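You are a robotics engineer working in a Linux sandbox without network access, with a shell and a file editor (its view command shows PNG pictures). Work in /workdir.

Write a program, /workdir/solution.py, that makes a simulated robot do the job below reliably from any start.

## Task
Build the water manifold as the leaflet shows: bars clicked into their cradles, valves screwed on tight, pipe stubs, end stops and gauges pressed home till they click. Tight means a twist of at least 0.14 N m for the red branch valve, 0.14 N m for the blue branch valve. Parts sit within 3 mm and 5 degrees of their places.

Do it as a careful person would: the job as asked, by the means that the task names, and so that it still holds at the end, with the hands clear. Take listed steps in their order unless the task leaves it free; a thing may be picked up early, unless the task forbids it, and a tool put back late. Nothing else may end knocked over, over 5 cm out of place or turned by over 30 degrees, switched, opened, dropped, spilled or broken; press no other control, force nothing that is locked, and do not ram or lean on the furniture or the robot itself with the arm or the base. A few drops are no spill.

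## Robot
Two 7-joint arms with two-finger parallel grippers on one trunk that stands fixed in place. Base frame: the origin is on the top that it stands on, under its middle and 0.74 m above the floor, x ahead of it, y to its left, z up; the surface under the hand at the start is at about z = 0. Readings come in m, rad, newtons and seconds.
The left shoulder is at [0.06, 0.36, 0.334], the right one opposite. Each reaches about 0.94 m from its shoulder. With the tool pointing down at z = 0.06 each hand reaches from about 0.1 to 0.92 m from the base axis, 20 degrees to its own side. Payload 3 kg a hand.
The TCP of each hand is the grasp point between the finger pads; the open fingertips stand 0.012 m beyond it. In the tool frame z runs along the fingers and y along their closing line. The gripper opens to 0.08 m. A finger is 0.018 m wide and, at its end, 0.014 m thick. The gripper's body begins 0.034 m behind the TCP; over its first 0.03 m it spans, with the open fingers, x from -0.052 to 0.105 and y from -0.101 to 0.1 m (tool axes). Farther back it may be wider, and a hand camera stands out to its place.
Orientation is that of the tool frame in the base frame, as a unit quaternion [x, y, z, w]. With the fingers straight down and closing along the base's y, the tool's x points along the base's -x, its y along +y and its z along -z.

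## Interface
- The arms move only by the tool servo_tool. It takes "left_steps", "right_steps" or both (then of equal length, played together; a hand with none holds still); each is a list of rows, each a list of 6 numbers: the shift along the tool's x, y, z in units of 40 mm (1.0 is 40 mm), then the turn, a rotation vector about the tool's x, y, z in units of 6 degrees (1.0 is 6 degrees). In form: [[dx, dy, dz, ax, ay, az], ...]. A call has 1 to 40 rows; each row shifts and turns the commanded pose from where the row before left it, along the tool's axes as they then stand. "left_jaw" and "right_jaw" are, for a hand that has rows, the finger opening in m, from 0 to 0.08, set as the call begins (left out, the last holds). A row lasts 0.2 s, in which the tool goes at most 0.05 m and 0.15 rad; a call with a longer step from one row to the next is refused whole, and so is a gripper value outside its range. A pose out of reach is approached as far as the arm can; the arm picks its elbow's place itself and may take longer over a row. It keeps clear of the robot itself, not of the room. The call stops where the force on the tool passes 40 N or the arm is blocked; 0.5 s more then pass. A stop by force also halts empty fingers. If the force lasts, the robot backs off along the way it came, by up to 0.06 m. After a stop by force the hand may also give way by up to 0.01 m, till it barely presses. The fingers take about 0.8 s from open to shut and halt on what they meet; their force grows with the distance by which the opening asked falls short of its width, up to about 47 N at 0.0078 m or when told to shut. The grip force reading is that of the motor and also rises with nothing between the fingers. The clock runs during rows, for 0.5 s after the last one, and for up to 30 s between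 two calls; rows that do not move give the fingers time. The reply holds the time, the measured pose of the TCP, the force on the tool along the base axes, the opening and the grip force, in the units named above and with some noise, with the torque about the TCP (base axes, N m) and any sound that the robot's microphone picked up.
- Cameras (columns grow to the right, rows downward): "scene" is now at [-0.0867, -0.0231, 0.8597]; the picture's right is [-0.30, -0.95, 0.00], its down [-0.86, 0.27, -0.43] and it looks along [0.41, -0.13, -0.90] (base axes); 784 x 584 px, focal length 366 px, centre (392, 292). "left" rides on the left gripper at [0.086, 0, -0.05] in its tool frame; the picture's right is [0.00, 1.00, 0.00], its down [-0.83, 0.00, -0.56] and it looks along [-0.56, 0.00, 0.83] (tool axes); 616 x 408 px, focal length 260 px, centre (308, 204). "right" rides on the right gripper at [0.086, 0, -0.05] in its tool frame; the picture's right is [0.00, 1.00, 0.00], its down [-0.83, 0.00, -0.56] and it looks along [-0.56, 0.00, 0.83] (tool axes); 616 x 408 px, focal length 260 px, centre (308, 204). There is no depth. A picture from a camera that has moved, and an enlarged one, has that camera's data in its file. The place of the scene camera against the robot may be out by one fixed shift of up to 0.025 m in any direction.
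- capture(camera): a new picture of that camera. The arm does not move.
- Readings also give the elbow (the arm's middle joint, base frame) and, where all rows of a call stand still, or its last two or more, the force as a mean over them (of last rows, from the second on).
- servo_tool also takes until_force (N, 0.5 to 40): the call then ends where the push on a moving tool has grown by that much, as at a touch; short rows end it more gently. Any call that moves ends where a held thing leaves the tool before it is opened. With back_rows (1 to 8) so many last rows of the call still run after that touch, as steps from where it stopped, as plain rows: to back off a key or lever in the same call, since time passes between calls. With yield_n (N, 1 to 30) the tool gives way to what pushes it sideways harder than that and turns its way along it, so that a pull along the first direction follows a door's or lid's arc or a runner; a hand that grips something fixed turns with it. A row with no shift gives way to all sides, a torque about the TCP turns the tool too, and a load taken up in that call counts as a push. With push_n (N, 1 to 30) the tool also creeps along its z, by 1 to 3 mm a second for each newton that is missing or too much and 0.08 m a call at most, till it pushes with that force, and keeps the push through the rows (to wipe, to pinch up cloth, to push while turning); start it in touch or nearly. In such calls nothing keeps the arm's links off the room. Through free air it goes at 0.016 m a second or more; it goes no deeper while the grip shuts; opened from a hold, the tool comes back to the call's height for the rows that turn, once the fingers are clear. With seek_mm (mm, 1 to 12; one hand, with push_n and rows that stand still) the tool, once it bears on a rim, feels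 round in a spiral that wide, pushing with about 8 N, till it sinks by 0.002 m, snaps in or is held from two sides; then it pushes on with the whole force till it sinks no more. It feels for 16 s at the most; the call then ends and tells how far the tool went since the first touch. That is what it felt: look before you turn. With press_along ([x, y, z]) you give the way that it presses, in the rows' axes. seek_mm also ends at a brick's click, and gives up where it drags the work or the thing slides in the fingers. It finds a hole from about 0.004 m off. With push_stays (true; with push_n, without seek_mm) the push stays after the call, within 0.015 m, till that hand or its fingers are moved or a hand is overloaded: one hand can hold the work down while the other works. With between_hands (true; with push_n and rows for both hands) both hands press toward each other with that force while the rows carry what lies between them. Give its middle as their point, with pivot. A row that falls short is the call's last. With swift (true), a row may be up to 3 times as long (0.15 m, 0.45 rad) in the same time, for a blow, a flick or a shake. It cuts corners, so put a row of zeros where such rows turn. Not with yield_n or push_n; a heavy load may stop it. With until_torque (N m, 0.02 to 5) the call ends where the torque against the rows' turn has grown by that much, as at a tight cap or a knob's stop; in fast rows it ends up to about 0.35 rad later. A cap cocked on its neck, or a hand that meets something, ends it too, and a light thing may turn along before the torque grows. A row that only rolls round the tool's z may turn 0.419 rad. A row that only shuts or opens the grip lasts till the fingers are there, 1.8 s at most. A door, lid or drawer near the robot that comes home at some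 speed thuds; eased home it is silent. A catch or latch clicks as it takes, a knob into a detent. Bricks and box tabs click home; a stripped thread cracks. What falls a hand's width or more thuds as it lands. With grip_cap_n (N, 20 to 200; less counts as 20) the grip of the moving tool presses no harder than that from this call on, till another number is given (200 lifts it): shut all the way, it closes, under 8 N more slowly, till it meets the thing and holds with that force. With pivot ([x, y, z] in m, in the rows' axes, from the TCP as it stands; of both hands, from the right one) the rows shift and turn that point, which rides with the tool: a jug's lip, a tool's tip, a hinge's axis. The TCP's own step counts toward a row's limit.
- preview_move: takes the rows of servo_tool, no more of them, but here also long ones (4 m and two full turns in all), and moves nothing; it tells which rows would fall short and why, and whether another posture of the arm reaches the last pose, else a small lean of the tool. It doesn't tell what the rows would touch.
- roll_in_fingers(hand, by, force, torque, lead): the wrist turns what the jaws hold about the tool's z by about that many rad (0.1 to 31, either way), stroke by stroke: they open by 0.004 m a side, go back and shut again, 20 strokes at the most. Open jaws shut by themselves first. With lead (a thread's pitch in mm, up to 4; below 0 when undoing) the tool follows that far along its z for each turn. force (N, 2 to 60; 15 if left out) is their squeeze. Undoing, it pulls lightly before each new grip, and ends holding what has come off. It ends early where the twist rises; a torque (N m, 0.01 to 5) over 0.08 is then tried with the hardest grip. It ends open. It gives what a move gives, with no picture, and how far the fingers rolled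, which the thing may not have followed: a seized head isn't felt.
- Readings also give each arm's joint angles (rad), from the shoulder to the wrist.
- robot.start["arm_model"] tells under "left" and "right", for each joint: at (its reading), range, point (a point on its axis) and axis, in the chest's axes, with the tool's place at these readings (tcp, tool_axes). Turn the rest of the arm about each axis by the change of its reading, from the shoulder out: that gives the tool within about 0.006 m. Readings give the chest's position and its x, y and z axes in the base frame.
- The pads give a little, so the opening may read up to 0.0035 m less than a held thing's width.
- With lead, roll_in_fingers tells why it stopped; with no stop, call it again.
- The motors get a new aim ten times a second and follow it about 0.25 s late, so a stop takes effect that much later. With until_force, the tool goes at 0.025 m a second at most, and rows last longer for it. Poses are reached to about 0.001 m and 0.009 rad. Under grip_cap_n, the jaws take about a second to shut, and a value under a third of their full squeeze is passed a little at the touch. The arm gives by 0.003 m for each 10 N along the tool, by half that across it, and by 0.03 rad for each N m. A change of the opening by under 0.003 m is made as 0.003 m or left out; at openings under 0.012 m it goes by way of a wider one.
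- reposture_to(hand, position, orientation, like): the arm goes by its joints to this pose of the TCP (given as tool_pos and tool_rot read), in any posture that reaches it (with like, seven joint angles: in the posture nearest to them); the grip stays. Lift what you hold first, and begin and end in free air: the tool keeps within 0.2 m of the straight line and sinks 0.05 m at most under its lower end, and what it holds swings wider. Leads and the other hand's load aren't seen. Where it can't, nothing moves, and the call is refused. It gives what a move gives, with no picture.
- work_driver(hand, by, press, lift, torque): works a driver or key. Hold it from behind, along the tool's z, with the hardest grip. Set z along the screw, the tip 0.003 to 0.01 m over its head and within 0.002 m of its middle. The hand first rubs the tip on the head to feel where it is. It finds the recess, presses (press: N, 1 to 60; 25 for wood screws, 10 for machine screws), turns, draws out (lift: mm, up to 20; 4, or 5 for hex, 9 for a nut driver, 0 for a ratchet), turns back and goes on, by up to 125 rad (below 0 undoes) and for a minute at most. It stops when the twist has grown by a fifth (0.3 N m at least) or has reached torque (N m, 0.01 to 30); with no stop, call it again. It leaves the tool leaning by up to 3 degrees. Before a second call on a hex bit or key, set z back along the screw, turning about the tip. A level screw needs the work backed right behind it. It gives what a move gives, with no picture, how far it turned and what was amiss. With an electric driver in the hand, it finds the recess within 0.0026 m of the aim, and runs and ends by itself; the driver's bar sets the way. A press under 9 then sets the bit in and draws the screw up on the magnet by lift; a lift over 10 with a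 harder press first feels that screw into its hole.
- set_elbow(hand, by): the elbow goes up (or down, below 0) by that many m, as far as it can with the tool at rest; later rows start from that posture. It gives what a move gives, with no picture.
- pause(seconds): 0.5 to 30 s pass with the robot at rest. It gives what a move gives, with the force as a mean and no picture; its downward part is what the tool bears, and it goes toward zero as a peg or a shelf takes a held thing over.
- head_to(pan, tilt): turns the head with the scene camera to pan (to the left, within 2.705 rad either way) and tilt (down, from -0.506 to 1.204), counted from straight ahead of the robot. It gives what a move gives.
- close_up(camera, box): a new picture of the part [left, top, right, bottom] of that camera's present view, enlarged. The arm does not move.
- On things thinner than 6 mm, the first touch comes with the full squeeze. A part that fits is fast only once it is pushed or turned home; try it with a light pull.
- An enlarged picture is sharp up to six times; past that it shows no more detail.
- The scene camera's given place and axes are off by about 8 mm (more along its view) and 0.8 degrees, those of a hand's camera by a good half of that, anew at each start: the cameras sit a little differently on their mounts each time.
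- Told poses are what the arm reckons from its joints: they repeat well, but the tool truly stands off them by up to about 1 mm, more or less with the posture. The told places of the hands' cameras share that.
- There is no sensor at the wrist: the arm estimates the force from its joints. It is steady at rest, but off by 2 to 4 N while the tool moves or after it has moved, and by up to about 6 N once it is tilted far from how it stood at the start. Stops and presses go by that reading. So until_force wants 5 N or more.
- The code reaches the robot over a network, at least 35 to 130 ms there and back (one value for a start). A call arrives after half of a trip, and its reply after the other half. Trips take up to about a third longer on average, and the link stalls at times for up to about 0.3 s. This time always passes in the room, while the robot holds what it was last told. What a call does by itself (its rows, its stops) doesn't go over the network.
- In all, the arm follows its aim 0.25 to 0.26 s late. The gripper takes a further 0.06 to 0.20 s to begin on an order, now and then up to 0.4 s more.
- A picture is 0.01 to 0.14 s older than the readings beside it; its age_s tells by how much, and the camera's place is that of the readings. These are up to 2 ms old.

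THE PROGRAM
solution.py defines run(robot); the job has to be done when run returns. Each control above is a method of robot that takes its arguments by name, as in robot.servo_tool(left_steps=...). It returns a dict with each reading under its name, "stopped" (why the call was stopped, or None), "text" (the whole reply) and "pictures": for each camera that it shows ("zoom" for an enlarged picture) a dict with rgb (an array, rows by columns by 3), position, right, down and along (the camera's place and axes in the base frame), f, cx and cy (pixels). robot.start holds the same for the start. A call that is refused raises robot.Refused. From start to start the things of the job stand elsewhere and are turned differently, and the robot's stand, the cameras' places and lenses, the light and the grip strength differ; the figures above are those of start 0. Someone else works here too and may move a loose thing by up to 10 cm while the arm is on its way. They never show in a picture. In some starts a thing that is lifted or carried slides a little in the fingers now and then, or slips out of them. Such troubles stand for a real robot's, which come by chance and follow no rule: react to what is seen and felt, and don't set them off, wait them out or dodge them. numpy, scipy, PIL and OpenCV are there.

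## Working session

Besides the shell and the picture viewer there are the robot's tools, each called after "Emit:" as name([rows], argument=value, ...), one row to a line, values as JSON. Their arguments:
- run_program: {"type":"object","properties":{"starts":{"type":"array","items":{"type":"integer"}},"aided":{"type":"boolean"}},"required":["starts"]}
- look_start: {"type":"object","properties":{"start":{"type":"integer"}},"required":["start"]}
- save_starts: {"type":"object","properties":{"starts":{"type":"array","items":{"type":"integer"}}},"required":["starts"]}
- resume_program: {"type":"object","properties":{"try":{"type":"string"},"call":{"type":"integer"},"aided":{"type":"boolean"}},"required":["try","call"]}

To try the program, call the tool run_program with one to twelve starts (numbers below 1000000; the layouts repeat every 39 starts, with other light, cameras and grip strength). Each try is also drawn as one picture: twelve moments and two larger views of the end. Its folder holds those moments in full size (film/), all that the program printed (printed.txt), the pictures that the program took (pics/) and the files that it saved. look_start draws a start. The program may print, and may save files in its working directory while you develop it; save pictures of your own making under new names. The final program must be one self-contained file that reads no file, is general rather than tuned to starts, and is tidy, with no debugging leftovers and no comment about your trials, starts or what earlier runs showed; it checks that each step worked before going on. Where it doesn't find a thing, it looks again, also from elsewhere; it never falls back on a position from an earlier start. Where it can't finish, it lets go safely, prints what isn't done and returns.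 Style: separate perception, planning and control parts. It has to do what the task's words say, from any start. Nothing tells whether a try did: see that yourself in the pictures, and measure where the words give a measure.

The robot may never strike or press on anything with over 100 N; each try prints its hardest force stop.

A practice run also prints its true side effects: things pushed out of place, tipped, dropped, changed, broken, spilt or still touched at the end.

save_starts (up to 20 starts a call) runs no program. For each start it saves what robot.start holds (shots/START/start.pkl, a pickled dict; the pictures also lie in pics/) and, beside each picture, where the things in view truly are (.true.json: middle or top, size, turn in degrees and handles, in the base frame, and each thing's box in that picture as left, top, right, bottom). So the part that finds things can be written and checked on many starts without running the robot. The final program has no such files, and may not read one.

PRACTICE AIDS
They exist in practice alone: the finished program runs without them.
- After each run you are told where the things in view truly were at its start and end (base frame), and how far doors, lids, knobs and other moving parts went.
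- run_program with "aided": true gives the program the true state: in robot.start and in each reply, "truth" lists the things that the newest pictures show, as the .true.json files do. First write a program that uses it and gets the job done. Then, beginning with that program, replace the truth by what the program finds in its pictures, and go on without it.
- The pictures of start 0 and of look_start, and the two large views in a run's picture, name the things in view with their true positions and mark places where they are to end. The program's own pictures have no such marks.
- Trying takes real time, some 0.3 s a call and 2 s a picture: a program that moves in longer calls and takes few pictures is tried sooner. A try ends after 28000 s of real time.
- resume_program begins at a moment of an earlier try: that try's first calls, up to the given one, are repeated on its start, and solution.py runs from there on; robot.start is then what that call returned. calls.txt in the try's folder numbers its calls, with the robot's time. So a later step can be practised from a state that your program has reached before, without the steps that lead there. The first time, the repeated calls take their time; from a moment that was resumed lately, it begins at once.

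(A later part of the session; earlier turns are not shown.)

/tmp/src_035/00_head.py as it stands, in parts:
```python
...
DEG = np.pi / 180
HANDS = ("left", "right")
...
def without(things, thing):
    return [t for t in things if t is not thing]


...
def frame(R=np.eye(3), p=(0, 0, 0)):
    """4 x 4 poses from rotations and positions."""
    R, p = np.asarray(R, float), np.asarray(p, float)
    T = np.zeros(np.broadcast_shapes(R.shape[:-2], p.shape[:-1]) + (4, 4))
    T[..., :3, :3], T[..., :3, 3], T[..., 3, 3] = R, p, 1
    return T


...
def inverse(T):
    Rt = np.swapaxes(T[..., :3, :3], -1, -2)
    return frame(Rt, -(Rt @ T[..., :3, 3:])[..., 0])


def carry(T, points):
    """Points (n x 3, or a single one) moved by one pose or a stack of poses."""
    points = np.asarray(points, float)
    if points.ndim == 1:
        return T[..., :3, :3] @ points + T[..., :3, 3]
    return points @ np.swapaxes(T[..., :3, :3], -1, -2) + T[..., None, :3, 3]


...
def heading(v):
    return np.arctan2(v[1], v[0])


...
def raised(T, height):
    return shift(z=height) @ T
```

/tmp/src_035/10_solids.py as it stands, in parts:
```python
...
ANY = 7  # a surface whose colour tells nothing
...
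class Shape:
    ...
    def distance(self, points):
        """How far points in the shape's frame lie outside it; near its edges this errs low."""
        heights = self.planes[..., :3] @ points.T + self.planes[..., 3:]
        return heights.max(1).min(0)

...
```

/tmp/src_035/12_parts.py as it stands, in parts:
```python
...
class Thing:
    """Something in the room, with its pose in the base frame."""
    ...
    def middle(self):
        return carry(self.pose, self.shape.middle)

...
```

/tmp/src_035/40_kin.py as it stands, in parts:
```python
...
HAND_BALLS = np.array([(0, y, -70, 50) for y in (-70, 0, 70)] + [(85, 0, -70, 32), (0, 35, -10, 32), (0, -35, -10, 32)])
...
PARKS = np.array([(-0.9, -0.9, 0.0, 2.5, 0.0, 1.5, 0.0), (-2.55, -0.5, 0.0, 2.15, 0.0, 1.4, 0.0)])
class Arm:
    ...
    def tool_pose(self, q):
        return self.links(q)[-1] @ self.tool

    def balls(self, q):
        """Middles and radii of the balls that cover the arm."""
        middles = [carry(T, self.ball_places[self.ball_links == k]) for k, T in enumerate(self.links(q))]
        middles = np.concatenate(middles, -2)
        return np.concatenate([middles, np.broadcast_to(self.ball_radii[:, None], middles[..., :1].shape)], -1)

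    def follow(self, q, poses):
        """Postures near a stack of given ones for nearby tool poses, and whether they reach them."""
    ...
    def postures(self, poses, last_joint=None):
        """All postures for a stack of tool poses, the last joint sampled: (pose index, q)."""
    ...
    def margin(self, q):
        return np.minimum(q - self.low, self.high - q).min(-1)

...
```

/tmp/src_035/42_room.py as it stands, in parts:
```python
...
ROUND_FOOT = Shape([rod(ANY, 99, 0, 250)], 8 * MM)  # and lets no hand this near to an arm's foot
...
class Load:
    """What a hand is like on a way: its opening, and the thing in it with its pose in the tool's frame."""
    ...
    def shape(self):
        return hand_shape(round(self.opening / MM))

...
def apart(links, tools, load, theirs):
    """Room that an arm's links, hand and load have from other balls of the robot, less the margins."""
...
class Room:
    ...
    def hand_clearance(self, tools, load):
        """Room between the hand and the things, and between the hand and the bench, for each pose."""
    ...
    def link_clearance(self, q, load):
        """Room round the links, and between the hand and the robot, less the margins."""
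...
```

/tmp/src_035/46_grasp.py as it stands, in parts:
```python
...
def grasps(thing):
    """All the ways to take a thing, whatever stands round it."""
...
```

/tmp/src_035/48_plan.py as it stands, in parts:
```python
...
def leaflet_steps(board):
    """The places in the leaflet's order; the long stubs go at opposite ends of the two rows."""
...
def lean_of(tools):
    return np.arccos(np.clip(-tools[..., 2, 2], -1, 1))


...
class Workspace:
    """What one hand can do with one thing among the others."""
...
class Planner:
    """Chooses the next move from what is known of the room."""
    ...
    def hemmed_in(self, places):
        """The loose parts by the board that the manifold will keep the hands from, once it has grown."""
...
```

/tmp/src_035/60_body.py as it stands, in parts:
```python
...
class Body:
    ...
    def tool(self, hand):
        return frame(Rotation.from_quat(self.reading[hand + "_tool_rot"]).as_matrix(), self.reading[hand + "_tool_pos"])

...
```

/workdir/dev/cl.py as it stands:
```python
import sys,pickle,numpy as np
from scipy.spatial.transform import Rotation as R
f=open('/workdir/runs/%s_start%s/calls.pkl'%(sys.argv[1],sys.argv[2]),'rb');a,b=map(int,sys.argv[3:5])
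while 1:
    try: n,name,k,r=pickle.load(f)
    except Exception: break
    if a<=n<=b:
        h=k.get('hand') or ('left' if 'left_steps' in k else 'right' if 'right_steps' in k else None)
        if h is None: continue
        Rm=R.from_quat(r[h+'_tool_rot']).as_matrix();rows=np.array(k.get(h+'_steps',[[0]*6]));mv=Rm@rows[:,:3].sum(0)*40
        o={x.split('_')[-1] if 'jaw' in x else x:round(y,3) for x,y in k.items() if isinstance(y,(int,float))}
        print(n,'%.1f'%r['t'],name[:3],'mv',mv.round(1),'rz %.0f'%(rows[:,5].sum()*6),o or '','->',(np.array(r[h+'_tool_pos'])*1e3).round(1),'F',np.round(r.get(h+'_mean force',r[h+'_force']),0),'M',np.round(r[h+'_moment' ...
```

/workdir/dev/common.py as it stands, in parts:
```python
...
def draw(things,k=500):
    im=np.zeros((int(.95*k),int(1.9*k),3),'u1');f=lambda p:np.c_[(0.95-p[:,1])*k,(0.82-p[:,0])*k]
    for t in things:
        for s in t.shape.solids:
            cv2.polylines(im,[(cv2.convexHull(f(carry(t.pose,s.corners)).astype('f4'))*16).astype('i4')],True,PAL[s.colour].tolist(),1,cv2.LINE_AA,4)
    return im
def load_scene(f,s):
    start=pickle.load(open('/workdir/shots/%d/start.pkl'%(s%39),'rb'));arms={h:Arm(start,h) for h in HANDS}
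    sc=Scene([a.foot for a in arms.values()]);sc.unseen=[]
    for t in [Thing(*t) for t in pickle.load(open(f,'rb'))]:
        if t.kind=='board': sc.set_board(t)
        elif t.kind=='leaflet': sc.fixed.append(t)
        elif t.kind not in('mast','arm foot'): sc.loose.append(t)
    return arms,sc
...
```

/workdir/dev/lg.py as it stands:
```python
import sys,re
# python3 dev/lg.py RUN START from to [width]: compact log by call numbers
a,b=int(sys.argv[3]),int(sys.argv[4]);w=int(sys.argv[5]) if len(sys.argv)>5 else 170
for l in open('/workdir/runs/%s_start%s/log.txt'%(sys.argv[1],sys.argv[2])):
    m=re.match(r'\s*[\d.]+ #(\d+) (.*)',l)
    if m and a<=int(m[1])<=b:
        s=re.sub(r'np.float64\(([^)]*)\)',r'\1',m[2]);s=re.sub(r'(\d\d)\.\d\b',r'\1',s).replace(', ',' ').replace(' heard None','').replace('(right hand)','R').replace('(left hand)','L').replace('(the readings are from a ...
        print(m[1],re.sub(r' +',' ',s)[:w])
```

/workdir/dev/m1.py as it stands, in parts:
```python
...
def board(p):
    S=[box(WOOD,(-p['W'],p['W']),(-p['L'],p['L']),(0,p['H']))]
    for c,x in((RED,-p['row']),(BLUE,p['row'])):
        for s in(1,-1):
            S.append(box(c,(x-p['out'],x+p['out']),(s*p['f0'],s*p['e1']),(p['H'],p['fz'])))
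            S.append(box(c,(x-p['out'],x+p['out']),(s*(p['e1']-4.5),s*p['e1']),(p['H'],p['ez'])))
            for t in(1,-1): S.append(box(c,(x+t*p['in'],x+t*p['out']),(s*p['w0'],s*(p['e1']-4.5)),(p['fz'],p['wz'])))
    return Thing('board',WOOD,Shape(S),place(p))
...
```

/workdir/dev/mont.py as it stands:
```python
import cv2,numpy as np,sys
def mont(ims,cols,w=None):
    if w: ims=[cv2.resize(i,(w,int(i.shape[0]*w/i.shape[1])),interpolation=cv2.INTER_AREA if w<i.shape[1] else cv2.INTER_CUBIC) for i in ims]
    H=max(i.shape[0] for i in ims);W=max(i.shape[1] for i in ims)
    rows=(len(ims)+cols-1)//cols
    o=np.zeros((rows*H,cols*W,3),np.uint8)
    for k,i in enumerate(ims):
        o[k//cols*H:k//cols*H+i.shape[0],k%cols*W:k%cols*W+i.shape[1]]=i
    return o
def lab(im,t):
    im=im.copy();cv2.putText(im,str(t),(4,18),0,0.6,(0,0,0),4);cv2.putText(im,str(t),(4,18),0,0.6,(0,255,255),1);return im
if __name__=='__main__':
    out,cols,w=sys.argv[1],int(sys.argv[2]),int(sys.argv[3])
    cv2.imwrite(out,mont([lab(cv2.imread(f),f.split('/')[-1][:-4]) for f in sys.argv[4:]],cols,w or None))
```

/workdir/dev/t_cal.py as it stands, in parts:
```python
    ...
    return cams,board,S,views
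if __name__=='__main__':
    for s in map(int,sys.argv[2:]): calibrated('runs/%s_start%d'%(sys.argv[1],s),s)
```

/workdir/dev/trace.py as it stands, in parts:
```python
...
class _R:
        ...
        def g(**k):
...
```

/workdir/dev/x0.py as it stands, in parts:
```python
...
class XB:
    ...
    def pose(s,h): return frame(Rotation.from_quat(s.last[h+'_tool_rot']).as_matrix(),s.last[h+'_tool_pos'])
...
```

View /workdir/runs/035_start33/film/11_2987s.png

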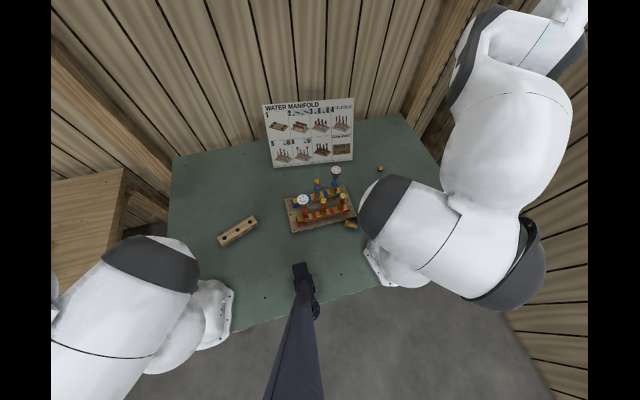

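```bash
cd /workdir && cat > dev/t_33.py <<'E'
from common import *
arms,sc=load_scene('runs/035_start33/scene.pkl',33)
P=Planner(arms,sc,lambda h:PARKS[0]);places=leaflet_steps(sc.board)
for t in sc.loose:
    if t.kind=='valve': print(t,t.middle,t.axis,t.pose[:3,0])
v=min((t for t in sc.loose if t.kind=='valve'),key=lambda t:np.linalg.norm(t.middle[:2]-(.195,-.261)))
print(sc.board.pose[:3,3])
for name,built in (('all',without(sc.things,v)),('fixed',sc.fixed),('bars',sc.fixed+[p.part for p in places if p.part.kind=='bar']),('valves',sc.fixed+[p.part for p in places if p.part.kind in('bar','valve')])):
    for h in HANDS:
        print(name,h,[(round(g.width*1e3),round(lean_of(g.tool)/DEG),round(heading(-g.tool[:3,0])/DEG),round(g.cost+s.cost,1)) for g,s in Workspace(P,h,v,built).picks])
print([str(t) for t in P.hemmed_in(places)])
cv2.imwrite('v/d.png',draw(sc.things,700))
E
timeout 500 python3 dev/t_33.py
```

```text
red valve [0.283 0.085 0.014] [ 0.954 -0.301  0.   ] [ 0.301  0.954 -0.   ]
red valve [ 0.077 -0.08   0.014] [-0.099  0.995  0.   ] [-0.995 -0.099 -0.   ]
blue valve [ 0.195 -0.262  0.014] [-0.58  -0.814  0.   ] [ 0.814 -0.58  -0.   ]
blue valve [ 0.276 -0.61   0.014] [-0.17   0.985  0.   ] [-0.985 -0.17  -0.   ]
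red valve [0.621 0.241 0.014] [-0.717  0.697  0.   ] [-0.697 -0.717 -0.   ]
blue valve [ 0.318 -0.699  0.014] [-0.678 -0.735  0.   ] [ 0.735 -0.678 -0.   ]
[ 0.315 -0.15   0.   ]
all left []
all right []
fixed left []
fixed right []
bars left []
bars right []
valves left []
valves right []
['blue valve']
```

```bash
cd /workdir && cat src/40_kin.py; cat >> dev/t_33.py <<'E'
def why(v,things):
  for h in HANDS:
    room=P.room(h,things+[v]);arm=room.arm
    for g in grasps(v):
        load=Load(g.opening);T=g.tool[None]
        hc=[room.hand_clearance(raised(T,z),load)[0][0]*1e3 for z in(0,.02,.04,.07)]
        if min(hc)<-3: continue
        i,q=arm.postures(T);q=q[arm.margin(q)>.03]
        s='%s w%d lean %d yaw %d hand %s'%(h,g.width*1e3,lean_of(g.tool)/DEG*np.sign(g.tool[2,0]),heading(-g.tool[:3,0])/DEG,np.round(hc))
        if not len(q): print(s,'no ik');continue
        out=[]
        for z in (0,.03,.07):
            q2,ok=arm.follow(q,np.repeat(raised(T,z),len(q),0));b=arm.balls(q2);tools=arm.tool_pose(q2);L=b[:,:-len(HAND_BALLS)]
            lc=room.link_clearance(q2,load);k=lc.argmax()
            oth=[apart(L[k:k+1],tools[k:k+1],load,t[None])[0]*1e3 for t in room.other_balls]
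            out.append('link %.0f (other %s)'%(lc[k]*1e3,np.round(oth)))
        print(s,*out)
why(v,sc.fixed)
E
timeout 500 python3 dev/t_33.py | tail -n +17
```

```text
# ======================================================================================
# Planning: the arms
# ======================================================================================

def angle_about(axis, u, v):
    """The turn about the axis that brings u to v."""
    dot = (u * v).sum(-1) - (u @ axis) * (v @ axis)
    return np.arctan2(np.cross(u, v) @ axis, dot)


def two_turns(a, b, u, v, side):
    """Angles with rot(a) rot(b) u = v for crossing axes, and whether they exist."""
    c = a @ b
    alpha = (c * (u @ b) - v @ a) / (c * c - 1)
    beta = (c * (v @ a) - u @ b) / (c * c - 1)
    rest = ((u * u).sum(-1) - alpha ** 2 - beta ** 2 - 2 * alpha * beta * c) / (1 - c * c)
    gamma = side * np.sqrt(np.maximum(rest, 0))
    z = alpha[..., None] * a + beta[..., None] * b + gamma[..., None] * np.cross(a, b)
    return angle_about(a, z, v), angle_about(b, u, z), rest > 0


# Balls that cover the right arm standing straight up: link, place from the shoulder, radius (mm).
# The left arm is its mirror image.
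ARM_BALLS = np.array([
    (0, 0, -75, 0, 60), (0, 0, -30, 0, 60), (0, 0, -30, -60, 58), (0, 0, 0, -120, 58),
    (1, 0, 30, 0, 60), (1, 0, 75, 0, 60), (1, 0, 30, 60, 58), (1, 0, 0, 120, 58), (1, 0, 0, 170, 58),
    (2, 0, 0, 220, 60), (2, 35, 25, 272, 60), (2, 82, 60, 316, 56), (2, 82, 20, 316, 56),
    (3, 82, -20, 316, 56), (3, 82, -60, 316, 56), (3, 35, -25, 360, 60), (3, 0, 0, 385, 62), (3, 0, 0, 430, 60),
    (4, 0, 0, 475, 60), (4, 0, 45, 520, 52), (4, 0, 80, 570, 40), (4, 0, 90, 615, 40), (4, 0, 90, 655, 42),
    (4, 0, 85, 700, 54), (4, 0, 45, 700, 54),
    (5, 0, -8, 700, 56), (5, 45, 0, 705, 56), (5, 88, 0, 735, 52), (5, 88, 0, 690, 50)])
# Balls in the tool's frame: the last link, then the hand, which only the other arm takes for balls.
WRIST_BALLS = np.array([(0, 0, -160, 48), (0, 0, -130, 48), (0, -68, -126, 27), (0, 72, -118, 14)])
HAND_BALLS = np.array([(0, y, -70, 50) for y in (-70, 0, 70)] + [(85, 0, -70, 32), (0, 35, -10, 32), (0, -35, -10, 32)])
UPRIGHT = np.array([0, 0, 0, 0, 0, np.pi, 0])
# Postures that are out of the other arm's way; in each, the shoulder bulges to another side.
PARKS = np.array([(-0.9, -0.9, 0.0, 2.5, 0.0, 1.5, 0.0), (-2.55, -0.5, 0.0, 2.15, 0.0, 1.4, 0.0)])


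class Arm:
    """Kinematics of one arm, from the model that the robot gives."""

    def __init__(self, start, hand):
        model = start["arm_model"][hand]
        chest = frame(np.array(start["chest axes"]).T, start["chest position"])
        self.hand, self.side = hand, 1 if hand == "left" else -1
        self.rest = np.array(model["at"])
        self.low, self.high = np.array(model["range"]).T
        self.points = carry(chest, model["point"])
        self.axes = unit(np.array(model["axis"]) @ chest[:3, :3].T)
        axes = Rotation.from_matrix(np.array(model["tool_axes"]).T).as_matrix()
        self.tool = chest @ frame(axes, model["tcp"])
        self.shoulder = self.points[0]
        self.foot = self.shoulder * (1, 1, 0)
        upright, on_tool = self.links(UPRIGHT), np.concatenate([WRIST_BALLS, HAND_BALLS]) * MM
        mirror = (1, -self.side, 1)
        self.ball_links = np.r_[ARM_BALLS[:, 0], np.full(len(on_tool), 6)]
        self.ball_radii = np.r_[ARM_BALLS[:, 4] * MM, on_tool[:, 3]]
        places = self.shoulder + ARM_BALLS[:, 1:4] * mirror * MM
        self.ball_places = np.r_[[carry(inverse(upright[link]), p) for link, p in zip(ARM_BALLS[:, 0], places)],
                                 carry(self.tool, on_tool[:, :3] * mirror)]

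    def links(self, q):
        """How each of the seven links stands moved from the model's posture."""
        q = np.asarray(q, float)
        T, out = np.eye(4), []
        for i in range(7):
            T = T @ spin(self.axes[i], q[..., i] - self.rest[i], self.points[i])
            out.append(T)
        return out

    def tool_pose(self, q):
        return self.links(q)[-1] @ self.tool

    def balls(self, q):
        """Middles and radii of the balls that cover the arm."""
        middles = [carry(T, self.ball_places[self.ball_links == k]) for k, T in enumerate(self.links(q))]
        middles = np.concatenate(middles, -2)
        return np.concatenate([middles, np.broadcast_to(self.ball_radii[:, None], middles[..., :1].shape)], -1)

    def follow(self, q, poses):
        """Postures near a stack of given ones for nearby tool poses, and whether they reach them."""
        for _ in range(4):
            links = self.links(q)
            tool = links[-1] @ self.tool
            miss = np.c_[poses[:, :3, 3] - tool[:, :3, 3],
                         0.3 * rotvec(poses[:, :3, :3] @ np.swapaxes(tool[:, :3, :3], 1, 2))]
            axes = np.stack([T[:, :3, :3] @ a for T, a in zip(links, self.axes)], 1)
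            points = np.stack([carry(T, p) for T, p in zip(links, self.points)], 1)
            Jt = np.concatenate([np.cross(axes, tool[:, None, :3, 3] - points), 0.3 * axes], -1)
            free = np.clip(np.minimum(q - self.low, self.high - q) / 0.15, 0.02, 1)[..., None] * Jt
            step = (free @ np.linalg.solve(np.swapaxes(Jt, 1, 2) @ free + 1e-5 * np.eye(6), miss[..., None]))[..., 0]
            q = np.clip(q + step.clip(-0.3, 0.3), self.low, self.high)
        return q, np.linalg.norm(miss, axis=1) < 0.5 * MM

    def postures(self, poses, last_joint=None):
        """All postures for a stack of tool poses, the last joint sampled: (pose index, q)."""
        a, p = self.axes, self.points
        shoulder, wrist = p[0], p[4]
        if last_joint is None:
            last_joint = np.linspace(self.low[6] + 0.05, self.high[6] - 0.05, 48)
        t7 = np.broadcast_to(last_joint - self.rest[6], (len(poses), np.shape(last_joint)[-1]))
        G = (poses @ inverse(self.tool))[:, None] @ spin(a[6], -t7, p[6])
        index = np.repeat(np.arange(len(poses)), t7.shape[1])
        G, t7 = G.reshape(-1, 4, 4), t7.ravel()
        u, v = wrist - p[3], shoulder - p[3]
        ru, rv = np.linalg.norm(np.cross(u, a[3])), np.linalg.norm(np.cross(v, a[3]))
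        span = ((carry(G, wrist) - shoulder) ** 2).sum(-1) - ((u - v) @ a[3]) ** 2
        cosine = (ru ** 2 + rv ** 2 - span) / (2 * ru * rv)
        t4 = angle_about(a[3], u, v) - np.arccos(np.clip(cosine, -1, 1))
        t4 = self.within_range(t4, 3)
        keep = (np.abs(cosine) < 1) & (t4 + self.rest[3] < self.high[3])
        index, G, t4, t7 = index[keep], G[keep], t4[keep], t7[keep]
        seen_from_forearm = carry(spin(a[3], -t4, p[3]), shoulder) - wrist
        seen_from_hand = carry(inverse(G), shoulder) - wrist
        found = []
        for wrist_side in (1, -1):
            t5, t6, real = two_turns(a[4], a[5], seen_from_hand, seen_from_forearm, wrist_side)
            R = G[:, :3, :3] @ rot(a[5], -t6) @ rot(a[4], -t5) @ rot(a[3], -t4)
            for shoulder_side in (1, -1):
                t1, t2, _ = two_turns(a[0], a[1], a[2], R @ a[2], shoulder_side)
                t3 = angle_about(a[2], a[3], rot(a[1], -t2) @ rot(a[0], -t1) @ R @ a[3])
                t = self.within_range(np.stack([t1, t2, t3, t4, t5, t6, t7], -1), slice(None))
                ok = real & (t + self.rest < self.high).all(-1)
                found.append((index[ok], t[ok] + self.rest))
        return np.concatenate([f[0] for f in found]), np.concatenate([f[1] for f in found])

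    def within_range(self, turn, joint):
        floor = self.low[joint] - self.rest[joint]
        return (turn - floor) % (2 * np.pi) + floor

    def margin(self, q):
        return np.minimum(q - self.low, self.high - q).min(-1)

    def strain(self, q):
        """How awkward postures are: near joint ends, stretched, or with the elbow swung round."""
        room = np.minimum(q - self.low, self.high - q)
        near_ends = (np.maximum(1 - room / (0.4, 0.3, 0.4, 0.2, 0.4, 0.3, 0.5), 0) ** 2).sum(-1)
        stretched = np.maximum(1 - q[..., 3], 0) ** 2
        return 3 * near_ends + 8 * stretched + 0.35 * q[..., 2] ** 2 + 0.25 * q[..., 4] ** 2
left w24 lean -14 yaw -125 hand [-0. -0. -1. -1.] link 36 (other [16. 45.]) link 36 (other [ 2. 37.]) link 26 (other [-9. 26.])
left w24 lean -29 yaw -125 hand [-1.  7. 11. 10.] link 36 (other [50. 59.]) link 36 (other [21. 40.]) link 36 (other [22. 40.])
right w24 lean -14 yaw -125 hand [-0.  0. -1. -1.] link 36 (other [233. 279.]) link 36 (other [218. 279.]) link 26 (other [255. 267.])
right w24 lean -29 yaw -125 hand [-1.  7. 11. 10.] link 36 (other [175. 248.]) link 36 (other [170. 250.]) link 36 (other [190. 271.])
```

```bash
cd /workdir && cat > dev/t_why.py <<'E'
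from common import *
def why(P,v,things,least=-8):
  foot=Thing('round foot',ANY,frame(p=P.arms['right'].foot),ROUND_FOOT);foot2=Thing('round foot L',ANY,frame(p=P.arms['left'].foot),ROUND_FOOT)
  for g in grasps(v):
    load=Load(g.opening);worst=[]
    for t in things+[v,foot,foot2]:
        d=[load.shape.distance(carry(inverse(raised(g.tool,z)),t.points)).min()*1e3 for z in (0,.02,.04,.06,.08)]
        if min(d)<3: worst.append((str(t),np.round(d).astype(int).tolist()))
    if min([9]+[min(w[1]) for w in worst])<least: continue
    s='w%d lean %d yaw %d at %.0f'%(g.width*1e3,lean_of(g.tool)/DEG*np.sign(g.tool[2,0]),heading(-g.tool[:3,0])/DEG,carry(inverse(v.pose),g.tool[:3,3])[2]*1e3)
    out=[]
    for h in HANDS:
        room=P.room(h,things+[v]);arm=room.arm;T=g.tool[None]
        i,q=arm.postures(T);q=q[arm.margin(q)>.03]
        if not len(q): out.append('no ik');continue
        out.append('%s %.0f'%(h[0],np.min([room.link_clearance(arm.follow(q,np.repeat(raised(T,z),len(q),0))[0],load) for z in (0,.03,.07)],0).max()*1e3))
    print(s,*out,worst)
if __name__=='__main__':
    s=int(sys.argv[2]);arms,sc=load_scene(sys.argv[1],s);P=Planner(arms,sc,lambda h:PARKS[0])
    v=min(sc.loose,key=lambda t:np.linalg.norm(t.middle[:2]-np.array(list(map(float,sys.argv[3:5])))/1e3));print(v,v.middle,v.axis,v.pose[:3,0],sc.board.pose[:2,3])
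    why(P,v,without(sc.things,v),float(sys.argv[5]) if len(sys.argv)>5 else -8)
E
timeout 500 python3 dev/t_why.py runs/035_start33/scene.pkl 33 195 -262 -14
```

```text
blue valve [ 0.195 -0.262  0.014] [-0.58  -0.814  0.   ] [ 0.814 -0.58  -0.   ] [ 0.315 -0.15 ]
w24 lean 0 yaw -125 at 57 l -2 r -6 [('round foot', [-11, -11, -11, -11, -11])]
w24 lean 14 yaw -125 at 57 l -51 no ik [('arm foot', [-2, -1, 2, 4, 3]), ('blue valve', [2, 7, 17, 36, 55]), ('round foot', [-13, -14, -13, -13, -14])]
w24 lean -14 yaw -125 at 57 l 26 r 26 [('blue valve', [3, 7, 15, 29, 45]), ('round foot', [0, 0, -1, 1, 0])]
w24 lean -29 yaw -125 at 57 l 36 r 36 [('board', [-1, 14, 27, 37, 48]), ('blue valve', [1, 7, 13, 27, 42])]
w24 lean 0 yaw 54 at 57 l -29 r -20 [('arm foot', [-6, -8, -10, -11, -10]), ('round foot', [-6, -4, -3, -3, -5])]
w24 lean 14 yaw 54 at 57 l -36 r -36 [('arm foot', [-7, -5, -3, -4, -1]), ('blue valve', [3, 7, 15, 29, 45]), ('round foot', [-5, -3, -3, -3, -5])]
w24 lean -14 yaw 54 at 57 l -51 no ik [('arm foot', [-6, -4, -6, -5, -7]), ('blue valve', [2, 7, 17, 36, 55]), ('round foot', [-13, -14, -13, -13, -14])]
w24 lean 29 yaw 54 at 57 l -14 r -14 [('blue valve', [1, 7, 13, 27, 42]), ('round foot', [-12, -9, -10, -9, -9])]
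w24 lean 45 yaw 54 at 57 l 19 r 19 [('board', [0, 13, 18, 26, 40]), ('blue valve', [-4, 7, 13, 26, 40]), ('round foot', [4, 5, 4, 4, 3])]
w31 lean 0 yaw -125 at 1 l 36 r 36 [('board', [-7, 4, 7, 27, 47]), ('blue valve', [2, 3, 14, 34, 54])]
w31 lean 14 yaw -125 at 1 l -5 r -19 [('board', [-7, 3, 10, 28, 47]), ('blue valve', [1, 6, 14, 29, 46])]
w31 lean -14 yaw -125 at 1 l 36 r 36 [('board', [-7, 4, 8, 22, 39]), ('blue valve', [0, 7, 15, 34, 53])]
w31 lean 29 yaw -125 at 1 l -49 no ik [('board', [-7, 3, 10, 24, 42]), ('blue valve', [1, 7, 14, 26, 41])]
w31 lean -29 yaw -125 at 1 l 36 r 36 [('board', [-7, 3, 10, 22, 35]), ('blue valve', [-1, 7, 14, 30, 47])]
w31 lean 45 yaw -125 at 1 l -81 r -76 [('board', [-6, 3, 10, 19, 34]), ('blue valve', [-2, 6, 14, 25, 39]), ('round foot', [-3, -2, -4, -3, -3])]
w31 lean 0 yaw 54 at 1 l 12 r 26 [('board', [-7, 4, 7, 27, 47]), ('blue valve', [2, 3, 14, 34, 54]), ('round foot', [-8, -8, -9, -7, -9])]
w31 lean 14 yaw 54 at 1 l 1 r 1 [('board', [-7, 4, 8, 22, 39]), ('blue valve', [0, 7, 15, 34, 53])]
w31 lean -14 yaw 54 at 1 l -8 r -22 [('arm foot', [1, 0, 1, 3, 6]), ('board', [-7, 3, 10, 28, 47]), ('blue valve', [1, 6, 14, 29, 46]), ('round foot', [-7, -8, -7, -8, -10])]
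w31 lean 29 yaw 54 at 1 l 36 r 36 [('board', [-7, 3, 10, 22, 35]), ('blue valve', [-1, 7, 14, 30, 47])]
w31 lean -29 yaw 54 at 1 l -49 no ik [('arm foot', [-8, -6, -4, -2, -1]), ('board', [-7, 3, 10, 24, 42]), ('blue valve', [1, 7, 14, 26, 41]), ('round foot', [-7, -5, -7, -7, -3])]
w31 lean 45 yaw 54 at 1 l 36 r 36 [('board', [-8, 1, 11, 21, 35]), ('blue valve', [-1, 6, 13, 24, 39])]
w37 lean 0 yaw -125 at 28 l 24 r 27 [('board', [-4, 10, 14, 27, 47])]
w37 lean 14 yaw -125 at 28 l -26 no ik [('board', [-5, 9, 15, 35, 54]), ('round foot', [-1, -2, -1, 1, -2])]
w37 lean -14 yaw -125 at 28 l 36 r 36 [('board', [-4, 9, 20, 26, 39])]
w37 lean 29 yaw -125 at 28 l -67 no ik [('board', [-5, 8, 20, 37, 55]), ('round foot', [-9, -9, -9, -9, -8])]
w37 lean -29 yaw -125 at 28 l 36 r 8 [('board', [-4, 8, 22, 34, 44])]
w37 lean 0 yaw 54 at 28 l -3 r 1 [('arm foot', [-5, -2, 1, 2, 2]), ('board', [-4, 10, 14, 27, 47]), ('round foot', [-5, -6, -5, -5, -6])]
w37 lean 14 yaw 54 at 28 l -24 r -24 [('board', [-4, 9, 20, 26, 39]), ('round foot', [-10, -9, -7, -8, -7])]
w37 lean -14 yaw 54 at 28 l -26 no ik [('arm foot', [-11, -12, -8, -6, -5]), ('board', [-5, 9, 15, 35, 54]), ('round foot', [-3, -3, -4, -6, -6])]
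w37 lean 29 yaw 54 at 28 l 12 r 12 [('board', [-4, 8, 22, 34, 44])]
w37 lean -29 yaw 54 at 28 l -67 no ik [('arm foot', [-8, -11, -9, -11, -12]), ('board', [-5, 8, 20, 37, 55]), ('round foot', [-9, -9, -7, -9, -8])]
w37 lean 45 yaw 54 at 28 l 32 r 32 [('board', [-6, 7, 21, 36, 41])]
w58 lean 45 yaw -35 at 29 l 23 r 27 [('board', [-6, 8, 18, 29, 41]), ('blue bar', [-1, 13, 27, 41, 56]), ('round foot', [-9, -9, -9, -9, -9])]
w58 lean 45 yaw -35 at 29 l 21 r 27 [('arm foot', [2, 3, 6, 8, 10]), ('board', [-6, 8, 16, 29, 43]), ('blue bar', [1, 13, 27, 42, 56]), ('round foot', [-9, -11, -10, -11, -12])]
w58 lean -29 yaw 144 at 29 l 8 r 10 [('arm foot', [0, 2, 4, 6, 9]), ('board', [-1, 8, 22, 37, 49]), ('round foot', [-12, -12, -11, -12, -9])]
w58 lean 29 yaw -35 at 29 l 8 r 10 [('arm foot', [0, 2, 4, 6, 9]), ('board', [-1, 8, 22, 37, 49]), ('round foot', [-12, -12, -11, -12, -9])]
w58 lean 45 yaw -35 at 29 l 24 r 24 [('board', [-6, 8, 19, 29, 40]), ('blue bar', [-1, 13, 27, 41, 55]), ('round foot', [-7, -9, -6, -6, -6])]
```

```bash
cd /workdir && ls v/scene*.pkl | wc -l; ls v/scene*.pkl | tr '\n' ' '; ls -d runs/03[3-5]*/scene.pkl | tr '\n' ' '
```

```text
27
v/scene0.pkl v/scene1.pkl v/scene10.pkl v/scene11.pkl v/scene12.pkl v/scene13.pkl v/scene15.pkl v/scene16.pkl v/scene17.pkl v/scene18.pkl v/scene19.pkl v/scene2.pkl v/scene20.pkl v/scene21.pkl v/scene22.pkl v/scene24.pkl v/scene25.pkl v/scene26.pkl v/scene3.pkl v/scene31.pkl v/scene35.pkl v/scene4.pkl v/scene5.pkl v/scene6.pkl v/scene7.pkl v/scene8.pkl v/scene9.pkl runs/033_start0/scene.pkl runs/033_start1/scene.pkl runs/033_start10/scene.pkl runs/033_start13/scene.pkl runs/033_start15/scene.pkl runs/033_start17/scene.pkl runs/033_start18/scene.pkl runs/033_start2/scene.pkl runs/033_start20/scene.pkl runs/033_start21/scene.pkl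 runs/033_start22/scene.pkl runs/033_start6/scene.pkl runs/034_start21/scene.pkl runs/034_start23/scene.pkl runs/034_start24/scene.pkl runs/034_start25/scene.pkl runs/034_start27/scene.pkl runs/034_start28/scene.pkl runs/034_start29/scene.pkl runs/034_start34/scene.pkl runs/034_start35/scene.pkl runs/034_start7/scene.pkl runs/035_start16/scene.pkl runs/035_start21/scene.pkl runs/035_start26/scene.pkl runs/035_start3/scene.pkl runs/035_start30/scene.pkl runs/035_start31/scene.pkl runs/035_start32/scene.pkl runs/035_start33/scene.pkl runs/035_start36/scene.pkl runs/035_start37/scene.pkl runs/035_start38/scene.pkl runs/035_start6/scene.pkl 
```

```bash
cd /workdir && grep -n "PLAN\|LOOK_\|SETBACK\|UNDO\|survey\|STRAYS\|update new\|pop\|SCREW\|screwed\|PRESS_H\|limit at" runs/035_start38/log.txt | cut -d: -f2- | cut -c1-175 | sed -n 1,60p
```

```text
  87.8 #96 survey 22 missing {} board [314.9, -149.9, 0.0] [[86.1, -0.5, -48.4], [87.1, 0.1, -52.0]]
  87.8 #96 PLAN blue bar 4s right carry blue bar [189.1, -550.8, 14.0] w 20.0 lean [44.0, 46.0] to [486.9, -670.1, 44.8] cost 7.4
 162.1 #126 PLAN blue bar 2s right mount blue bar [485.7, -668.5, 20.0] w 28.0 lean [0.0, 0.0] to [362.2, -149.8, 38.0] cost 2.2
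 209.8 #164 PLAN red bar 4s right mount red bar [176.6, 186.3, 20.0] w 28.0 lean [0.0, 0.0] to [267.6, -130.0, 38.0] cost 5.3
 262.3 #204     servo None heard pop pos [268.1, -128.9, 37.7] F [-0.7, 0.1, 1.2] w 0.041
 265.9 #205 PRESS_HOME red bar 1 2
 303.8 #230 PLAN blue valve 5s right carry blue valve [552.9, -451.2, 14.0] w 24.5 lean [39.0, 51.0] to [490.1, -665.6, 60.4] cost 9.9
 326.2 #242   update new [('blue valve', [623.1, -475.3, 14.0], np.float64(0.0))] gone [('blue valve', [552.9, -451.2, 14.0])]
 326.2 #242 PLAN blue valve 6s right carry blue valve [331.7, -613.5, 14.0] w 24.5 lean [44.0, 46.0] to [410.4, -668.1, 60.7] cost 5.4
 366.2 #266 PLAN blue valve 1s right mount blue valve [405.9, -668.3, 29.1] w 24.5 lean [0.0, 0.0] to [362.4, -229.8, 105.0] cost 3.1
 404.3 #295 SCREW blue valve [362.4, -229.8, 48.0]
 536.6 #402   screwed True 3.0 FINAL YAW 1.7
 536.6 #402 PLAN blue valve 9s right carry blue valve [463.8, -282.6, 14.0] w 37.0 lean [0.0, 0.0] to [326.2, -725.7, 14.2] cost 4.6
 586.7 #431 PLAN blue valve 4s right carry blue valve [325.4, -726.8, 14.0] w 24.5 lean [28.0, 62.0] to [328.4, -723.4, 59.4] cost 8.5
 621.6 #453 PLAN blue valve 1s right mount blue valve [326.9, -728.5, 29.1] w 24.5 lean [0.0, 0.0] to [362.2, -149.8, 105.0] cost 2.3
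 662.2 #484 SCREW blue valve [362.2, -149.8, 48.0]
 782.7 #585   screwed True 3.0 FINAL YAW -0.0
 782.7 #585 PLAN blue valve 6s right carry blue valve [623.1, -475.3, 14.0] w 58.2 lean [0.0, 0.0] to [363.3, -704.0, 14.2] cost 4.2
 817.6 #609 PLAN blue valve 3s right carry blue valve [365.8, -707.4, 14.0] w 24.5 lean [44.0, 46.0] to [370.0, -705.5, 60.7] cost 4.9
 855.0 #633 PLAN blue valve 1s right mount blue valve [366.4, -707.5, 29.1] w 24.5 lean [0.0, 0.0] to [362.0, -69.8, 105.0] cost 2.4
 897.0 #665 SCREW blue valve [362.0, -69.8, 48.0]
 910.9 #680     servo None heard pop pos [362.2, -69.6, 112.8] F [-0.4, -3.0, -3.5] w 0.023
1074.4 #814   screwed True 3.11 FINAL YAW 20.9
1074.4 #814 PRESS_HOME blue bar 1 2
1100.8 #829 PLAN red valve 5s right carry red valve [196.3, -68.2, 14.0] w 24.5 lean [44.0, 46.0] to [410.0, -685.5, 60.7] cost 6.7
1111.7 #831     repos None heard pop pos [371.9, -190.2, 302.6] F [1.0, 2.3, -1.7] w 0.0378
1150.2 #857 PLAN red valve 1s right mount red valve [405.8, -687.6, 29.1] w 24.5 lean [15.0, 15.0] to [267.8, -230.0, 105.0] cost 7.6
1190.2 #888 SCREW red valve [267.8, -230.0, 48.0]
1331.3 #999   screwed True 3.17 FINAL YAW 2.6
1331.3 #999 PLAN red valve 6s left carry red valve [298.2, 152.3, 14.0] w 24.5 lean [44.0, 46.0] to [526.0, 417.6, 60.7] cost 5.6
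1369.5 #1022 PLAN red valve 1s left mount red valve [523.1, 411.3, 29.1] w 24.5 lean [0.0, 0.0] to [267.6, -150.0, 105.0] cost 2.2
1411.9 #1052 SCREW red valve [267.6, -150.0, 48.0]
1556.2 #1173   screwed True 3.17 FINAL YAW -1.6
1556.2 #1173 PLAN red valve 5s left carry red valve [319.3, 325.7, 14.0] w 24.5 lean [39.0, 51.0] to [506.1, 417.6, 60.4] cost 5.2
1593.8 #1197 PLAN red valve 1s left mount red valve [504.7, 412.6, 29.1] w 24.5 lean [0.0, 0.0] to [267.4, -70.0, 105.0] cost 2.1
1634.6 #1228 SCREW red valve [267.4, -70.0, 48.0]
1755.3 #1329   screwed True 3.0 FINAL YAW -0.3
1755.3 #1329 PLAN blue short stub 3s left mount blue short stub [322.4, -362.8, 40.0] w 16.0 lean [0.0, 0.0] to [362.2, -149.8, 146.0] cost 2.7
1793.7 #1350 SETBACK left the blue valve is not where it was put w 0.0156
1813.6 #1363 UNDO blue valve [358.2, -149.8, 77.1]
1813.6 #1363 LOOK_OVER [358.2, -149.8, 77.1]
1833.7 #1377   update new [('blue short stub', [321.6, -362.1, 40.0], np.float64(1.0))] gone [('blue short stub', [321.7, -366.5, 35.0]), ('blue valve', [356.8, -150.1, 77.1])
1840.9 #1389   STRAYS 9s [('blue valve', [311.1, -102.9, 47.5], [-0.53, 0.78, 0.34])] missing {}
1840.9 #1389 PLAN blue short stub 3s left mount blue short stub [321.6, -362.1, 40.0] w 16.0 lean [0.0, 0.0] to [362.0, -69.8, 146.0] cost 3.2
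1892.5 #1413 SETBACK left the blue valve is not where it was put w 0.0156
1913.6 #1428 UNDO blue valve [358.0, -69.8, 77.1]
1913.6 #1428 LOOK_OVER [358.0, -69.8, 77.1]
1933.2 #1441   update new [('end stop', [362.9, -308.7, 12.5], np.float64(1.0))] gone [('blue valve', [354.2, -72.3, 77.1])]
1940.8 #1453   STRAYS 10s [('blue valve', [315.2, -261.5, 63.4], [-0.53, 0.78, 0.33])] missing {}
1940.8 #1453 PLAN red short stub 2s left mount red short stub [387.9, 70.7, 40.0] w 16.0 lean [0.0, 0.0] to [267.8, -230.0, 146.0] cost 2.5
2014.6 #1497 PLAN red short stub 2s left mount red short stub [387.8, 127.8, 40.0] w 16.0 lean [0.0, 0.0] to [267.6, -150.0, 146.0] cost 1.9
2073.4 #1541 PLAN blue long stub 1s right mount blue long stub [363.7, -474.4, 55.0] w 16.0 lean [0.0, 0.0] to [362.4, -229.8, 176.0] cost 3.9
2087.0 #1550   update new [('blue short stub', [380.3, -485.7, 35.0], np.float64(1.0)), ('blue short stub', [354.1, -416.5, 35.0], np.float64(1.0))] gone [('rack', [344.1, -41
2087.0 #1550 LOOK_OVER [363.7, -474.4, 55.0]
2092.2 #1557   update new [('rack', [344.1, -419.4, 12.2], np.float64(1.0)), ('blue long stub', [365.1, -475.6, 55.0], np.float64(1.0))] gone [('blue short stub', [322.5, -361
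2098.8 #1569   update new [('blue short stub', [322.9, -362.9, 40.0], np.float64(1.0))] gone []
2098.8 #1569   STRAYS 1s [('blue short stub', [341.4, -414.7, 39.5], [-0.08, 0.14, 0.99])] missing {}
2098.8 #1569 PLAN blue long stub 1s right mount blue long stub [365.0, -475.3, 55.0] w 16.0 lean [0.0, 0.0] to [362.4, -229.8, 176.0] cost 3.8
2119.4 #1584 SETBACK right the blue valve is not where it was put w 0.016
2133.4 #1596 UNDO blue valve [358.4, -229.8, 77.1]
```

```bash
cd /workdir && python3 dev/lg.py 035 38 633 831 | cut -c1-170; python3 dev/cl.py 035 38 671 690; python3 dev/cl.py 035 38 814 832
```

```text
633 PLAN blue valve 1s right mount blue valve [366 -707 29] w 24 lean [0.0 0.0] to [362 -69 105] cost 2.4
638  approach ([0.2 0.6 0.0] [0.0 0.0 -2.8])
643  took w 0.0246 39
650  hold 0.82 [-0.7 0.2 0.4] [-0.0 -0.1 -1.3]
650  aim part-nominal [0.4 0.8 0.0] tool [361 -69 105]
654  hold 0.83 [-0.3 -0.0 0.2] [-0.0 -0.1 0.5]
654  aim part-nominal [0.3 0.5 0.0] tool [361 -69 105]
662  on: aside 0.0 side 1.0 above 5.7 F [-4.4 -4.4 14]
662  press True F [-4.0 -4.0 14] zero [0.0 -0.0 -1.0]
663  release at home+ [0.6 -0.2 5.7] [-0.3 -0.4 0.0]
665  turning ('right' [-245 60] 2.1)
665 SCREW blue valve [362 -69 48]
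675  valve 0.60 [0.0 -0.6 6.5] [0.0 0.0 3.9]
680  servo None heard pop pos [362 -69 112] F [-0.4 -3.0 -3.5] w 0.023
692  valve 0.59 [-0.1 -0.9 7.5] [0.0 0.0 -5.1]
709  valve 0.46 [0.8 -0.8 7.5] [0.0 0.0 -28]
726  valve 0.67 [0.5 -0.3 7.6] [0.0 0.0 21]
814  valve 0.67 [-0.1 -0.9 2.2] [0.0 0.0 20]
814  screwed True 3.11 FINAL YAW 20
814 PRESS_HOME blue bar 1 2
814  pressing ('right' [-40 -11 42] 50 6.0)
828  servo None heard snap pos [374 -189 62] F [-0.5 3.5 14] w 0.0
828  press True F [-1.0 1.0 15] zero [1.0 3.0 -0.0]
829 PLAN red valve 5s right carry red valve [196 -68 14] w 24 lean [44 46] to [410 -685 60] cost 6.7
831  repos None heard pop pos [371 -190 302] F [1.0 2.3 -1.7] w 0.0378
672 903.4 ser mv [0. 0. 0.] rz -180  -> [361.9 -69.5 160. ] F [-0.  0.  1.] M [-0.01 -0.13  0.04] w37.1  
676 905.5 ser mv [0. 0. 0.] rz 1  -> [361.9 -69.5 159.9] F [-0.  0.  0.] M [ 0.04 -0.04  0.04] w37.1  
677 908.1 ser mv [ -0.1   0.6 -50. ] rz -0 {'until_force': 9} -> [362.3 -69.6 109.8] F [-1.  0.  1.] M [-0.14 -0.13  0.06] w37.1  
678 909.2 ser mv [-0. -0. -0.] rz 0  -> [362.3 -69.5 109.8] F [-1. -0.  1.] M [-0.16 -0.12  0.07] w37.1  
679 910.9 ser mv [0. 0. 0.] rz 0 {'grip_cap_n': 28, 'jaw': 0.0} -> [362.1 -69.3 109.9] F [-1. -0.  1.] M [-0.09 -0.09  0.11] w23.8  
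680 912.9 ser mv [-0.2  0.2  5. ] rz 0  -> [362.2 -69.6 112.8] F [-0. -2. -5.] M [-0.06 -0.14  0.  ] w23.0 pop 
681 913.6 ser mv [0. 0. 0.] rz 4  -> [362.4 -69.7 113.1] F [-0. -3. -5.] M [-0.08  0.12  0.13] w23.0  
682 915.2 ser mv [-0. -0. -5.] rz 0  -> [362.4 -68.7 111.5] F [-2. -2.  5.] M [-0.29  0.09  0.08] w23.0  
683 917.0 ser mv [0. 0. 0.] rz 0 {'grip_cap_n': 200, 'jaw': 0.036} -> [362.4 -68.8 111.6] F [ 0. -0.  1.] M [-0.2   0.06 -0.01] w35.9  
684 918.5 ser mv [ 0.1  0.2 50. ] rz 0  -> [361.7 -69.2 160.1] F [-1. -1. -1.] M [ 0.05 -0.12 -0.04] w35.9  
685 920.7 ser mv [0. 0. 0.] rz 175  -> [361.7 -69.5 159.8] F [-1.  0. -0.] M [-0.1  -0.11  0.09] w35.9  
689 924.0 ser mv [0. 0. 0.] rz -180  -> [361.8 -68.8 160.1] F [ 0. -1. -1.] M [-0.14 -0.01 -0.02] w35.9  
815 1077.9 ser mv [0. 0. 0.] rz 0 {'jaw': 0.0} -> [362.  -68.7 163.5] F [-1.  1. -1.] M [-0.26 -0.03 -0.08] w0.0  
816 1083.8 rep mv [0. 0. 0.] rz 0  -> [ 373.9 -190.1  152.8] F [0. 4. 0.] M [-0.42  0.3   0.25] w0.0  
817 1084.7 rep mv [0. 0. 0.] rz 0  -> [ 374.  -189.9  112.6] F [-1.  2.  0.] M [-0.37  0.11  0.14] w0.0  
819 1086.8 ser mv [ -0.   0. -38.] rz 0 {'until_force': 9} -> [ 374.3 -189.8   74.4] F [ 1.  3. -0.] M [-0.28  0.38  0.27] w0.0  
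820 1088.1 ser mv [-0.  0. -2.] rz 0  -> [ 374.2 -189.6   72.6] F [ 1.  3. -0.] M [-0.16  0.3   0.23] w0.0  
821 1089.7 ser mv [-0.  0. -3.] rz 0  -> [ 374.4 -189.7   70. ] F [ 1.  3. -0.] M [-0.34  0.34  0.26] w0.0  
822 1091.2 ser mv [-0.  0. -3.] rz 0  -> [ 374.2 -189.4   67. ] F [ 1.  2. -0.] M [-0.07  0.28  0.23] w0.0  
823 1092.5 ser mv [-0.   0.  -1.2] rz 0  -> [ 374.2 -189.4   66. ] F [1. 2. 1.] M [-0.06  0.15  0.25] w0.0  
824 1093.9 ser mv [-0.   0.  -1.2] rz 0  -> [ 374.3 -189.7   64.3] F [1. 3. 0.] M [-0.22  0.07  0.24] w0.0  
825 1095.2 ser mv [-0.   0.  -1.2] rz 0  -> [ 374.  -190.3   63.8] F [1. 3. 3.] M [-0.27  0.26  0.31] w0.0  
826 1096.6 ser mv [-0.   0.  -1.2] rz 0  -> [ 374.2 -189.5   63.5] F [-0.  3.  7.] M [-0.28  0.2   0.3 ] w0.0  
827 1097.9 ser mv [-0.1  0.1 -1.4] rz 0  -> [ 374.4 -189.    63.5] F [-0.  3. 10.] M [-0.24  0.25  0.26] w0.0  
828 1099.2 ser mv [-0.1  0.1 -2. ] rz 0  -> [ 374.4 -189.2   62.4] F [-0.  4. 15.] M [-0.22  0.21  0.35] w0.0 snap 
829 1100.8 ser mv [-0.1 -0.  54.2] rz 0  -> [ 372.8 -189.9  113. ] F [ 1.  4. -2.] M [-0.3   0.39  0.17] w0.0  
830 1111.7 ser mv [0. 0. 0.] rz 0 {'jaw': 0.038} -> [ 372.3 -189.6  112.2] F [-1.  5. -2.] M [-0.24  0.34  0.18] w33.5  
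831 1113.9 rep mv [0. 0. 0.] rz 0  -> [ 371.9 -190.2  302.6] F [ 1.  2. -2.] M [-0.23  0.44  0.18] w37.8 pop 
832 1116.0 rep mv [0. 0. 0.] rz 0  -> [ 257.8 -173.2  153. ] F [1. 1. 1.] M [-0.03 -0.1  -0.17] w37.8  
```

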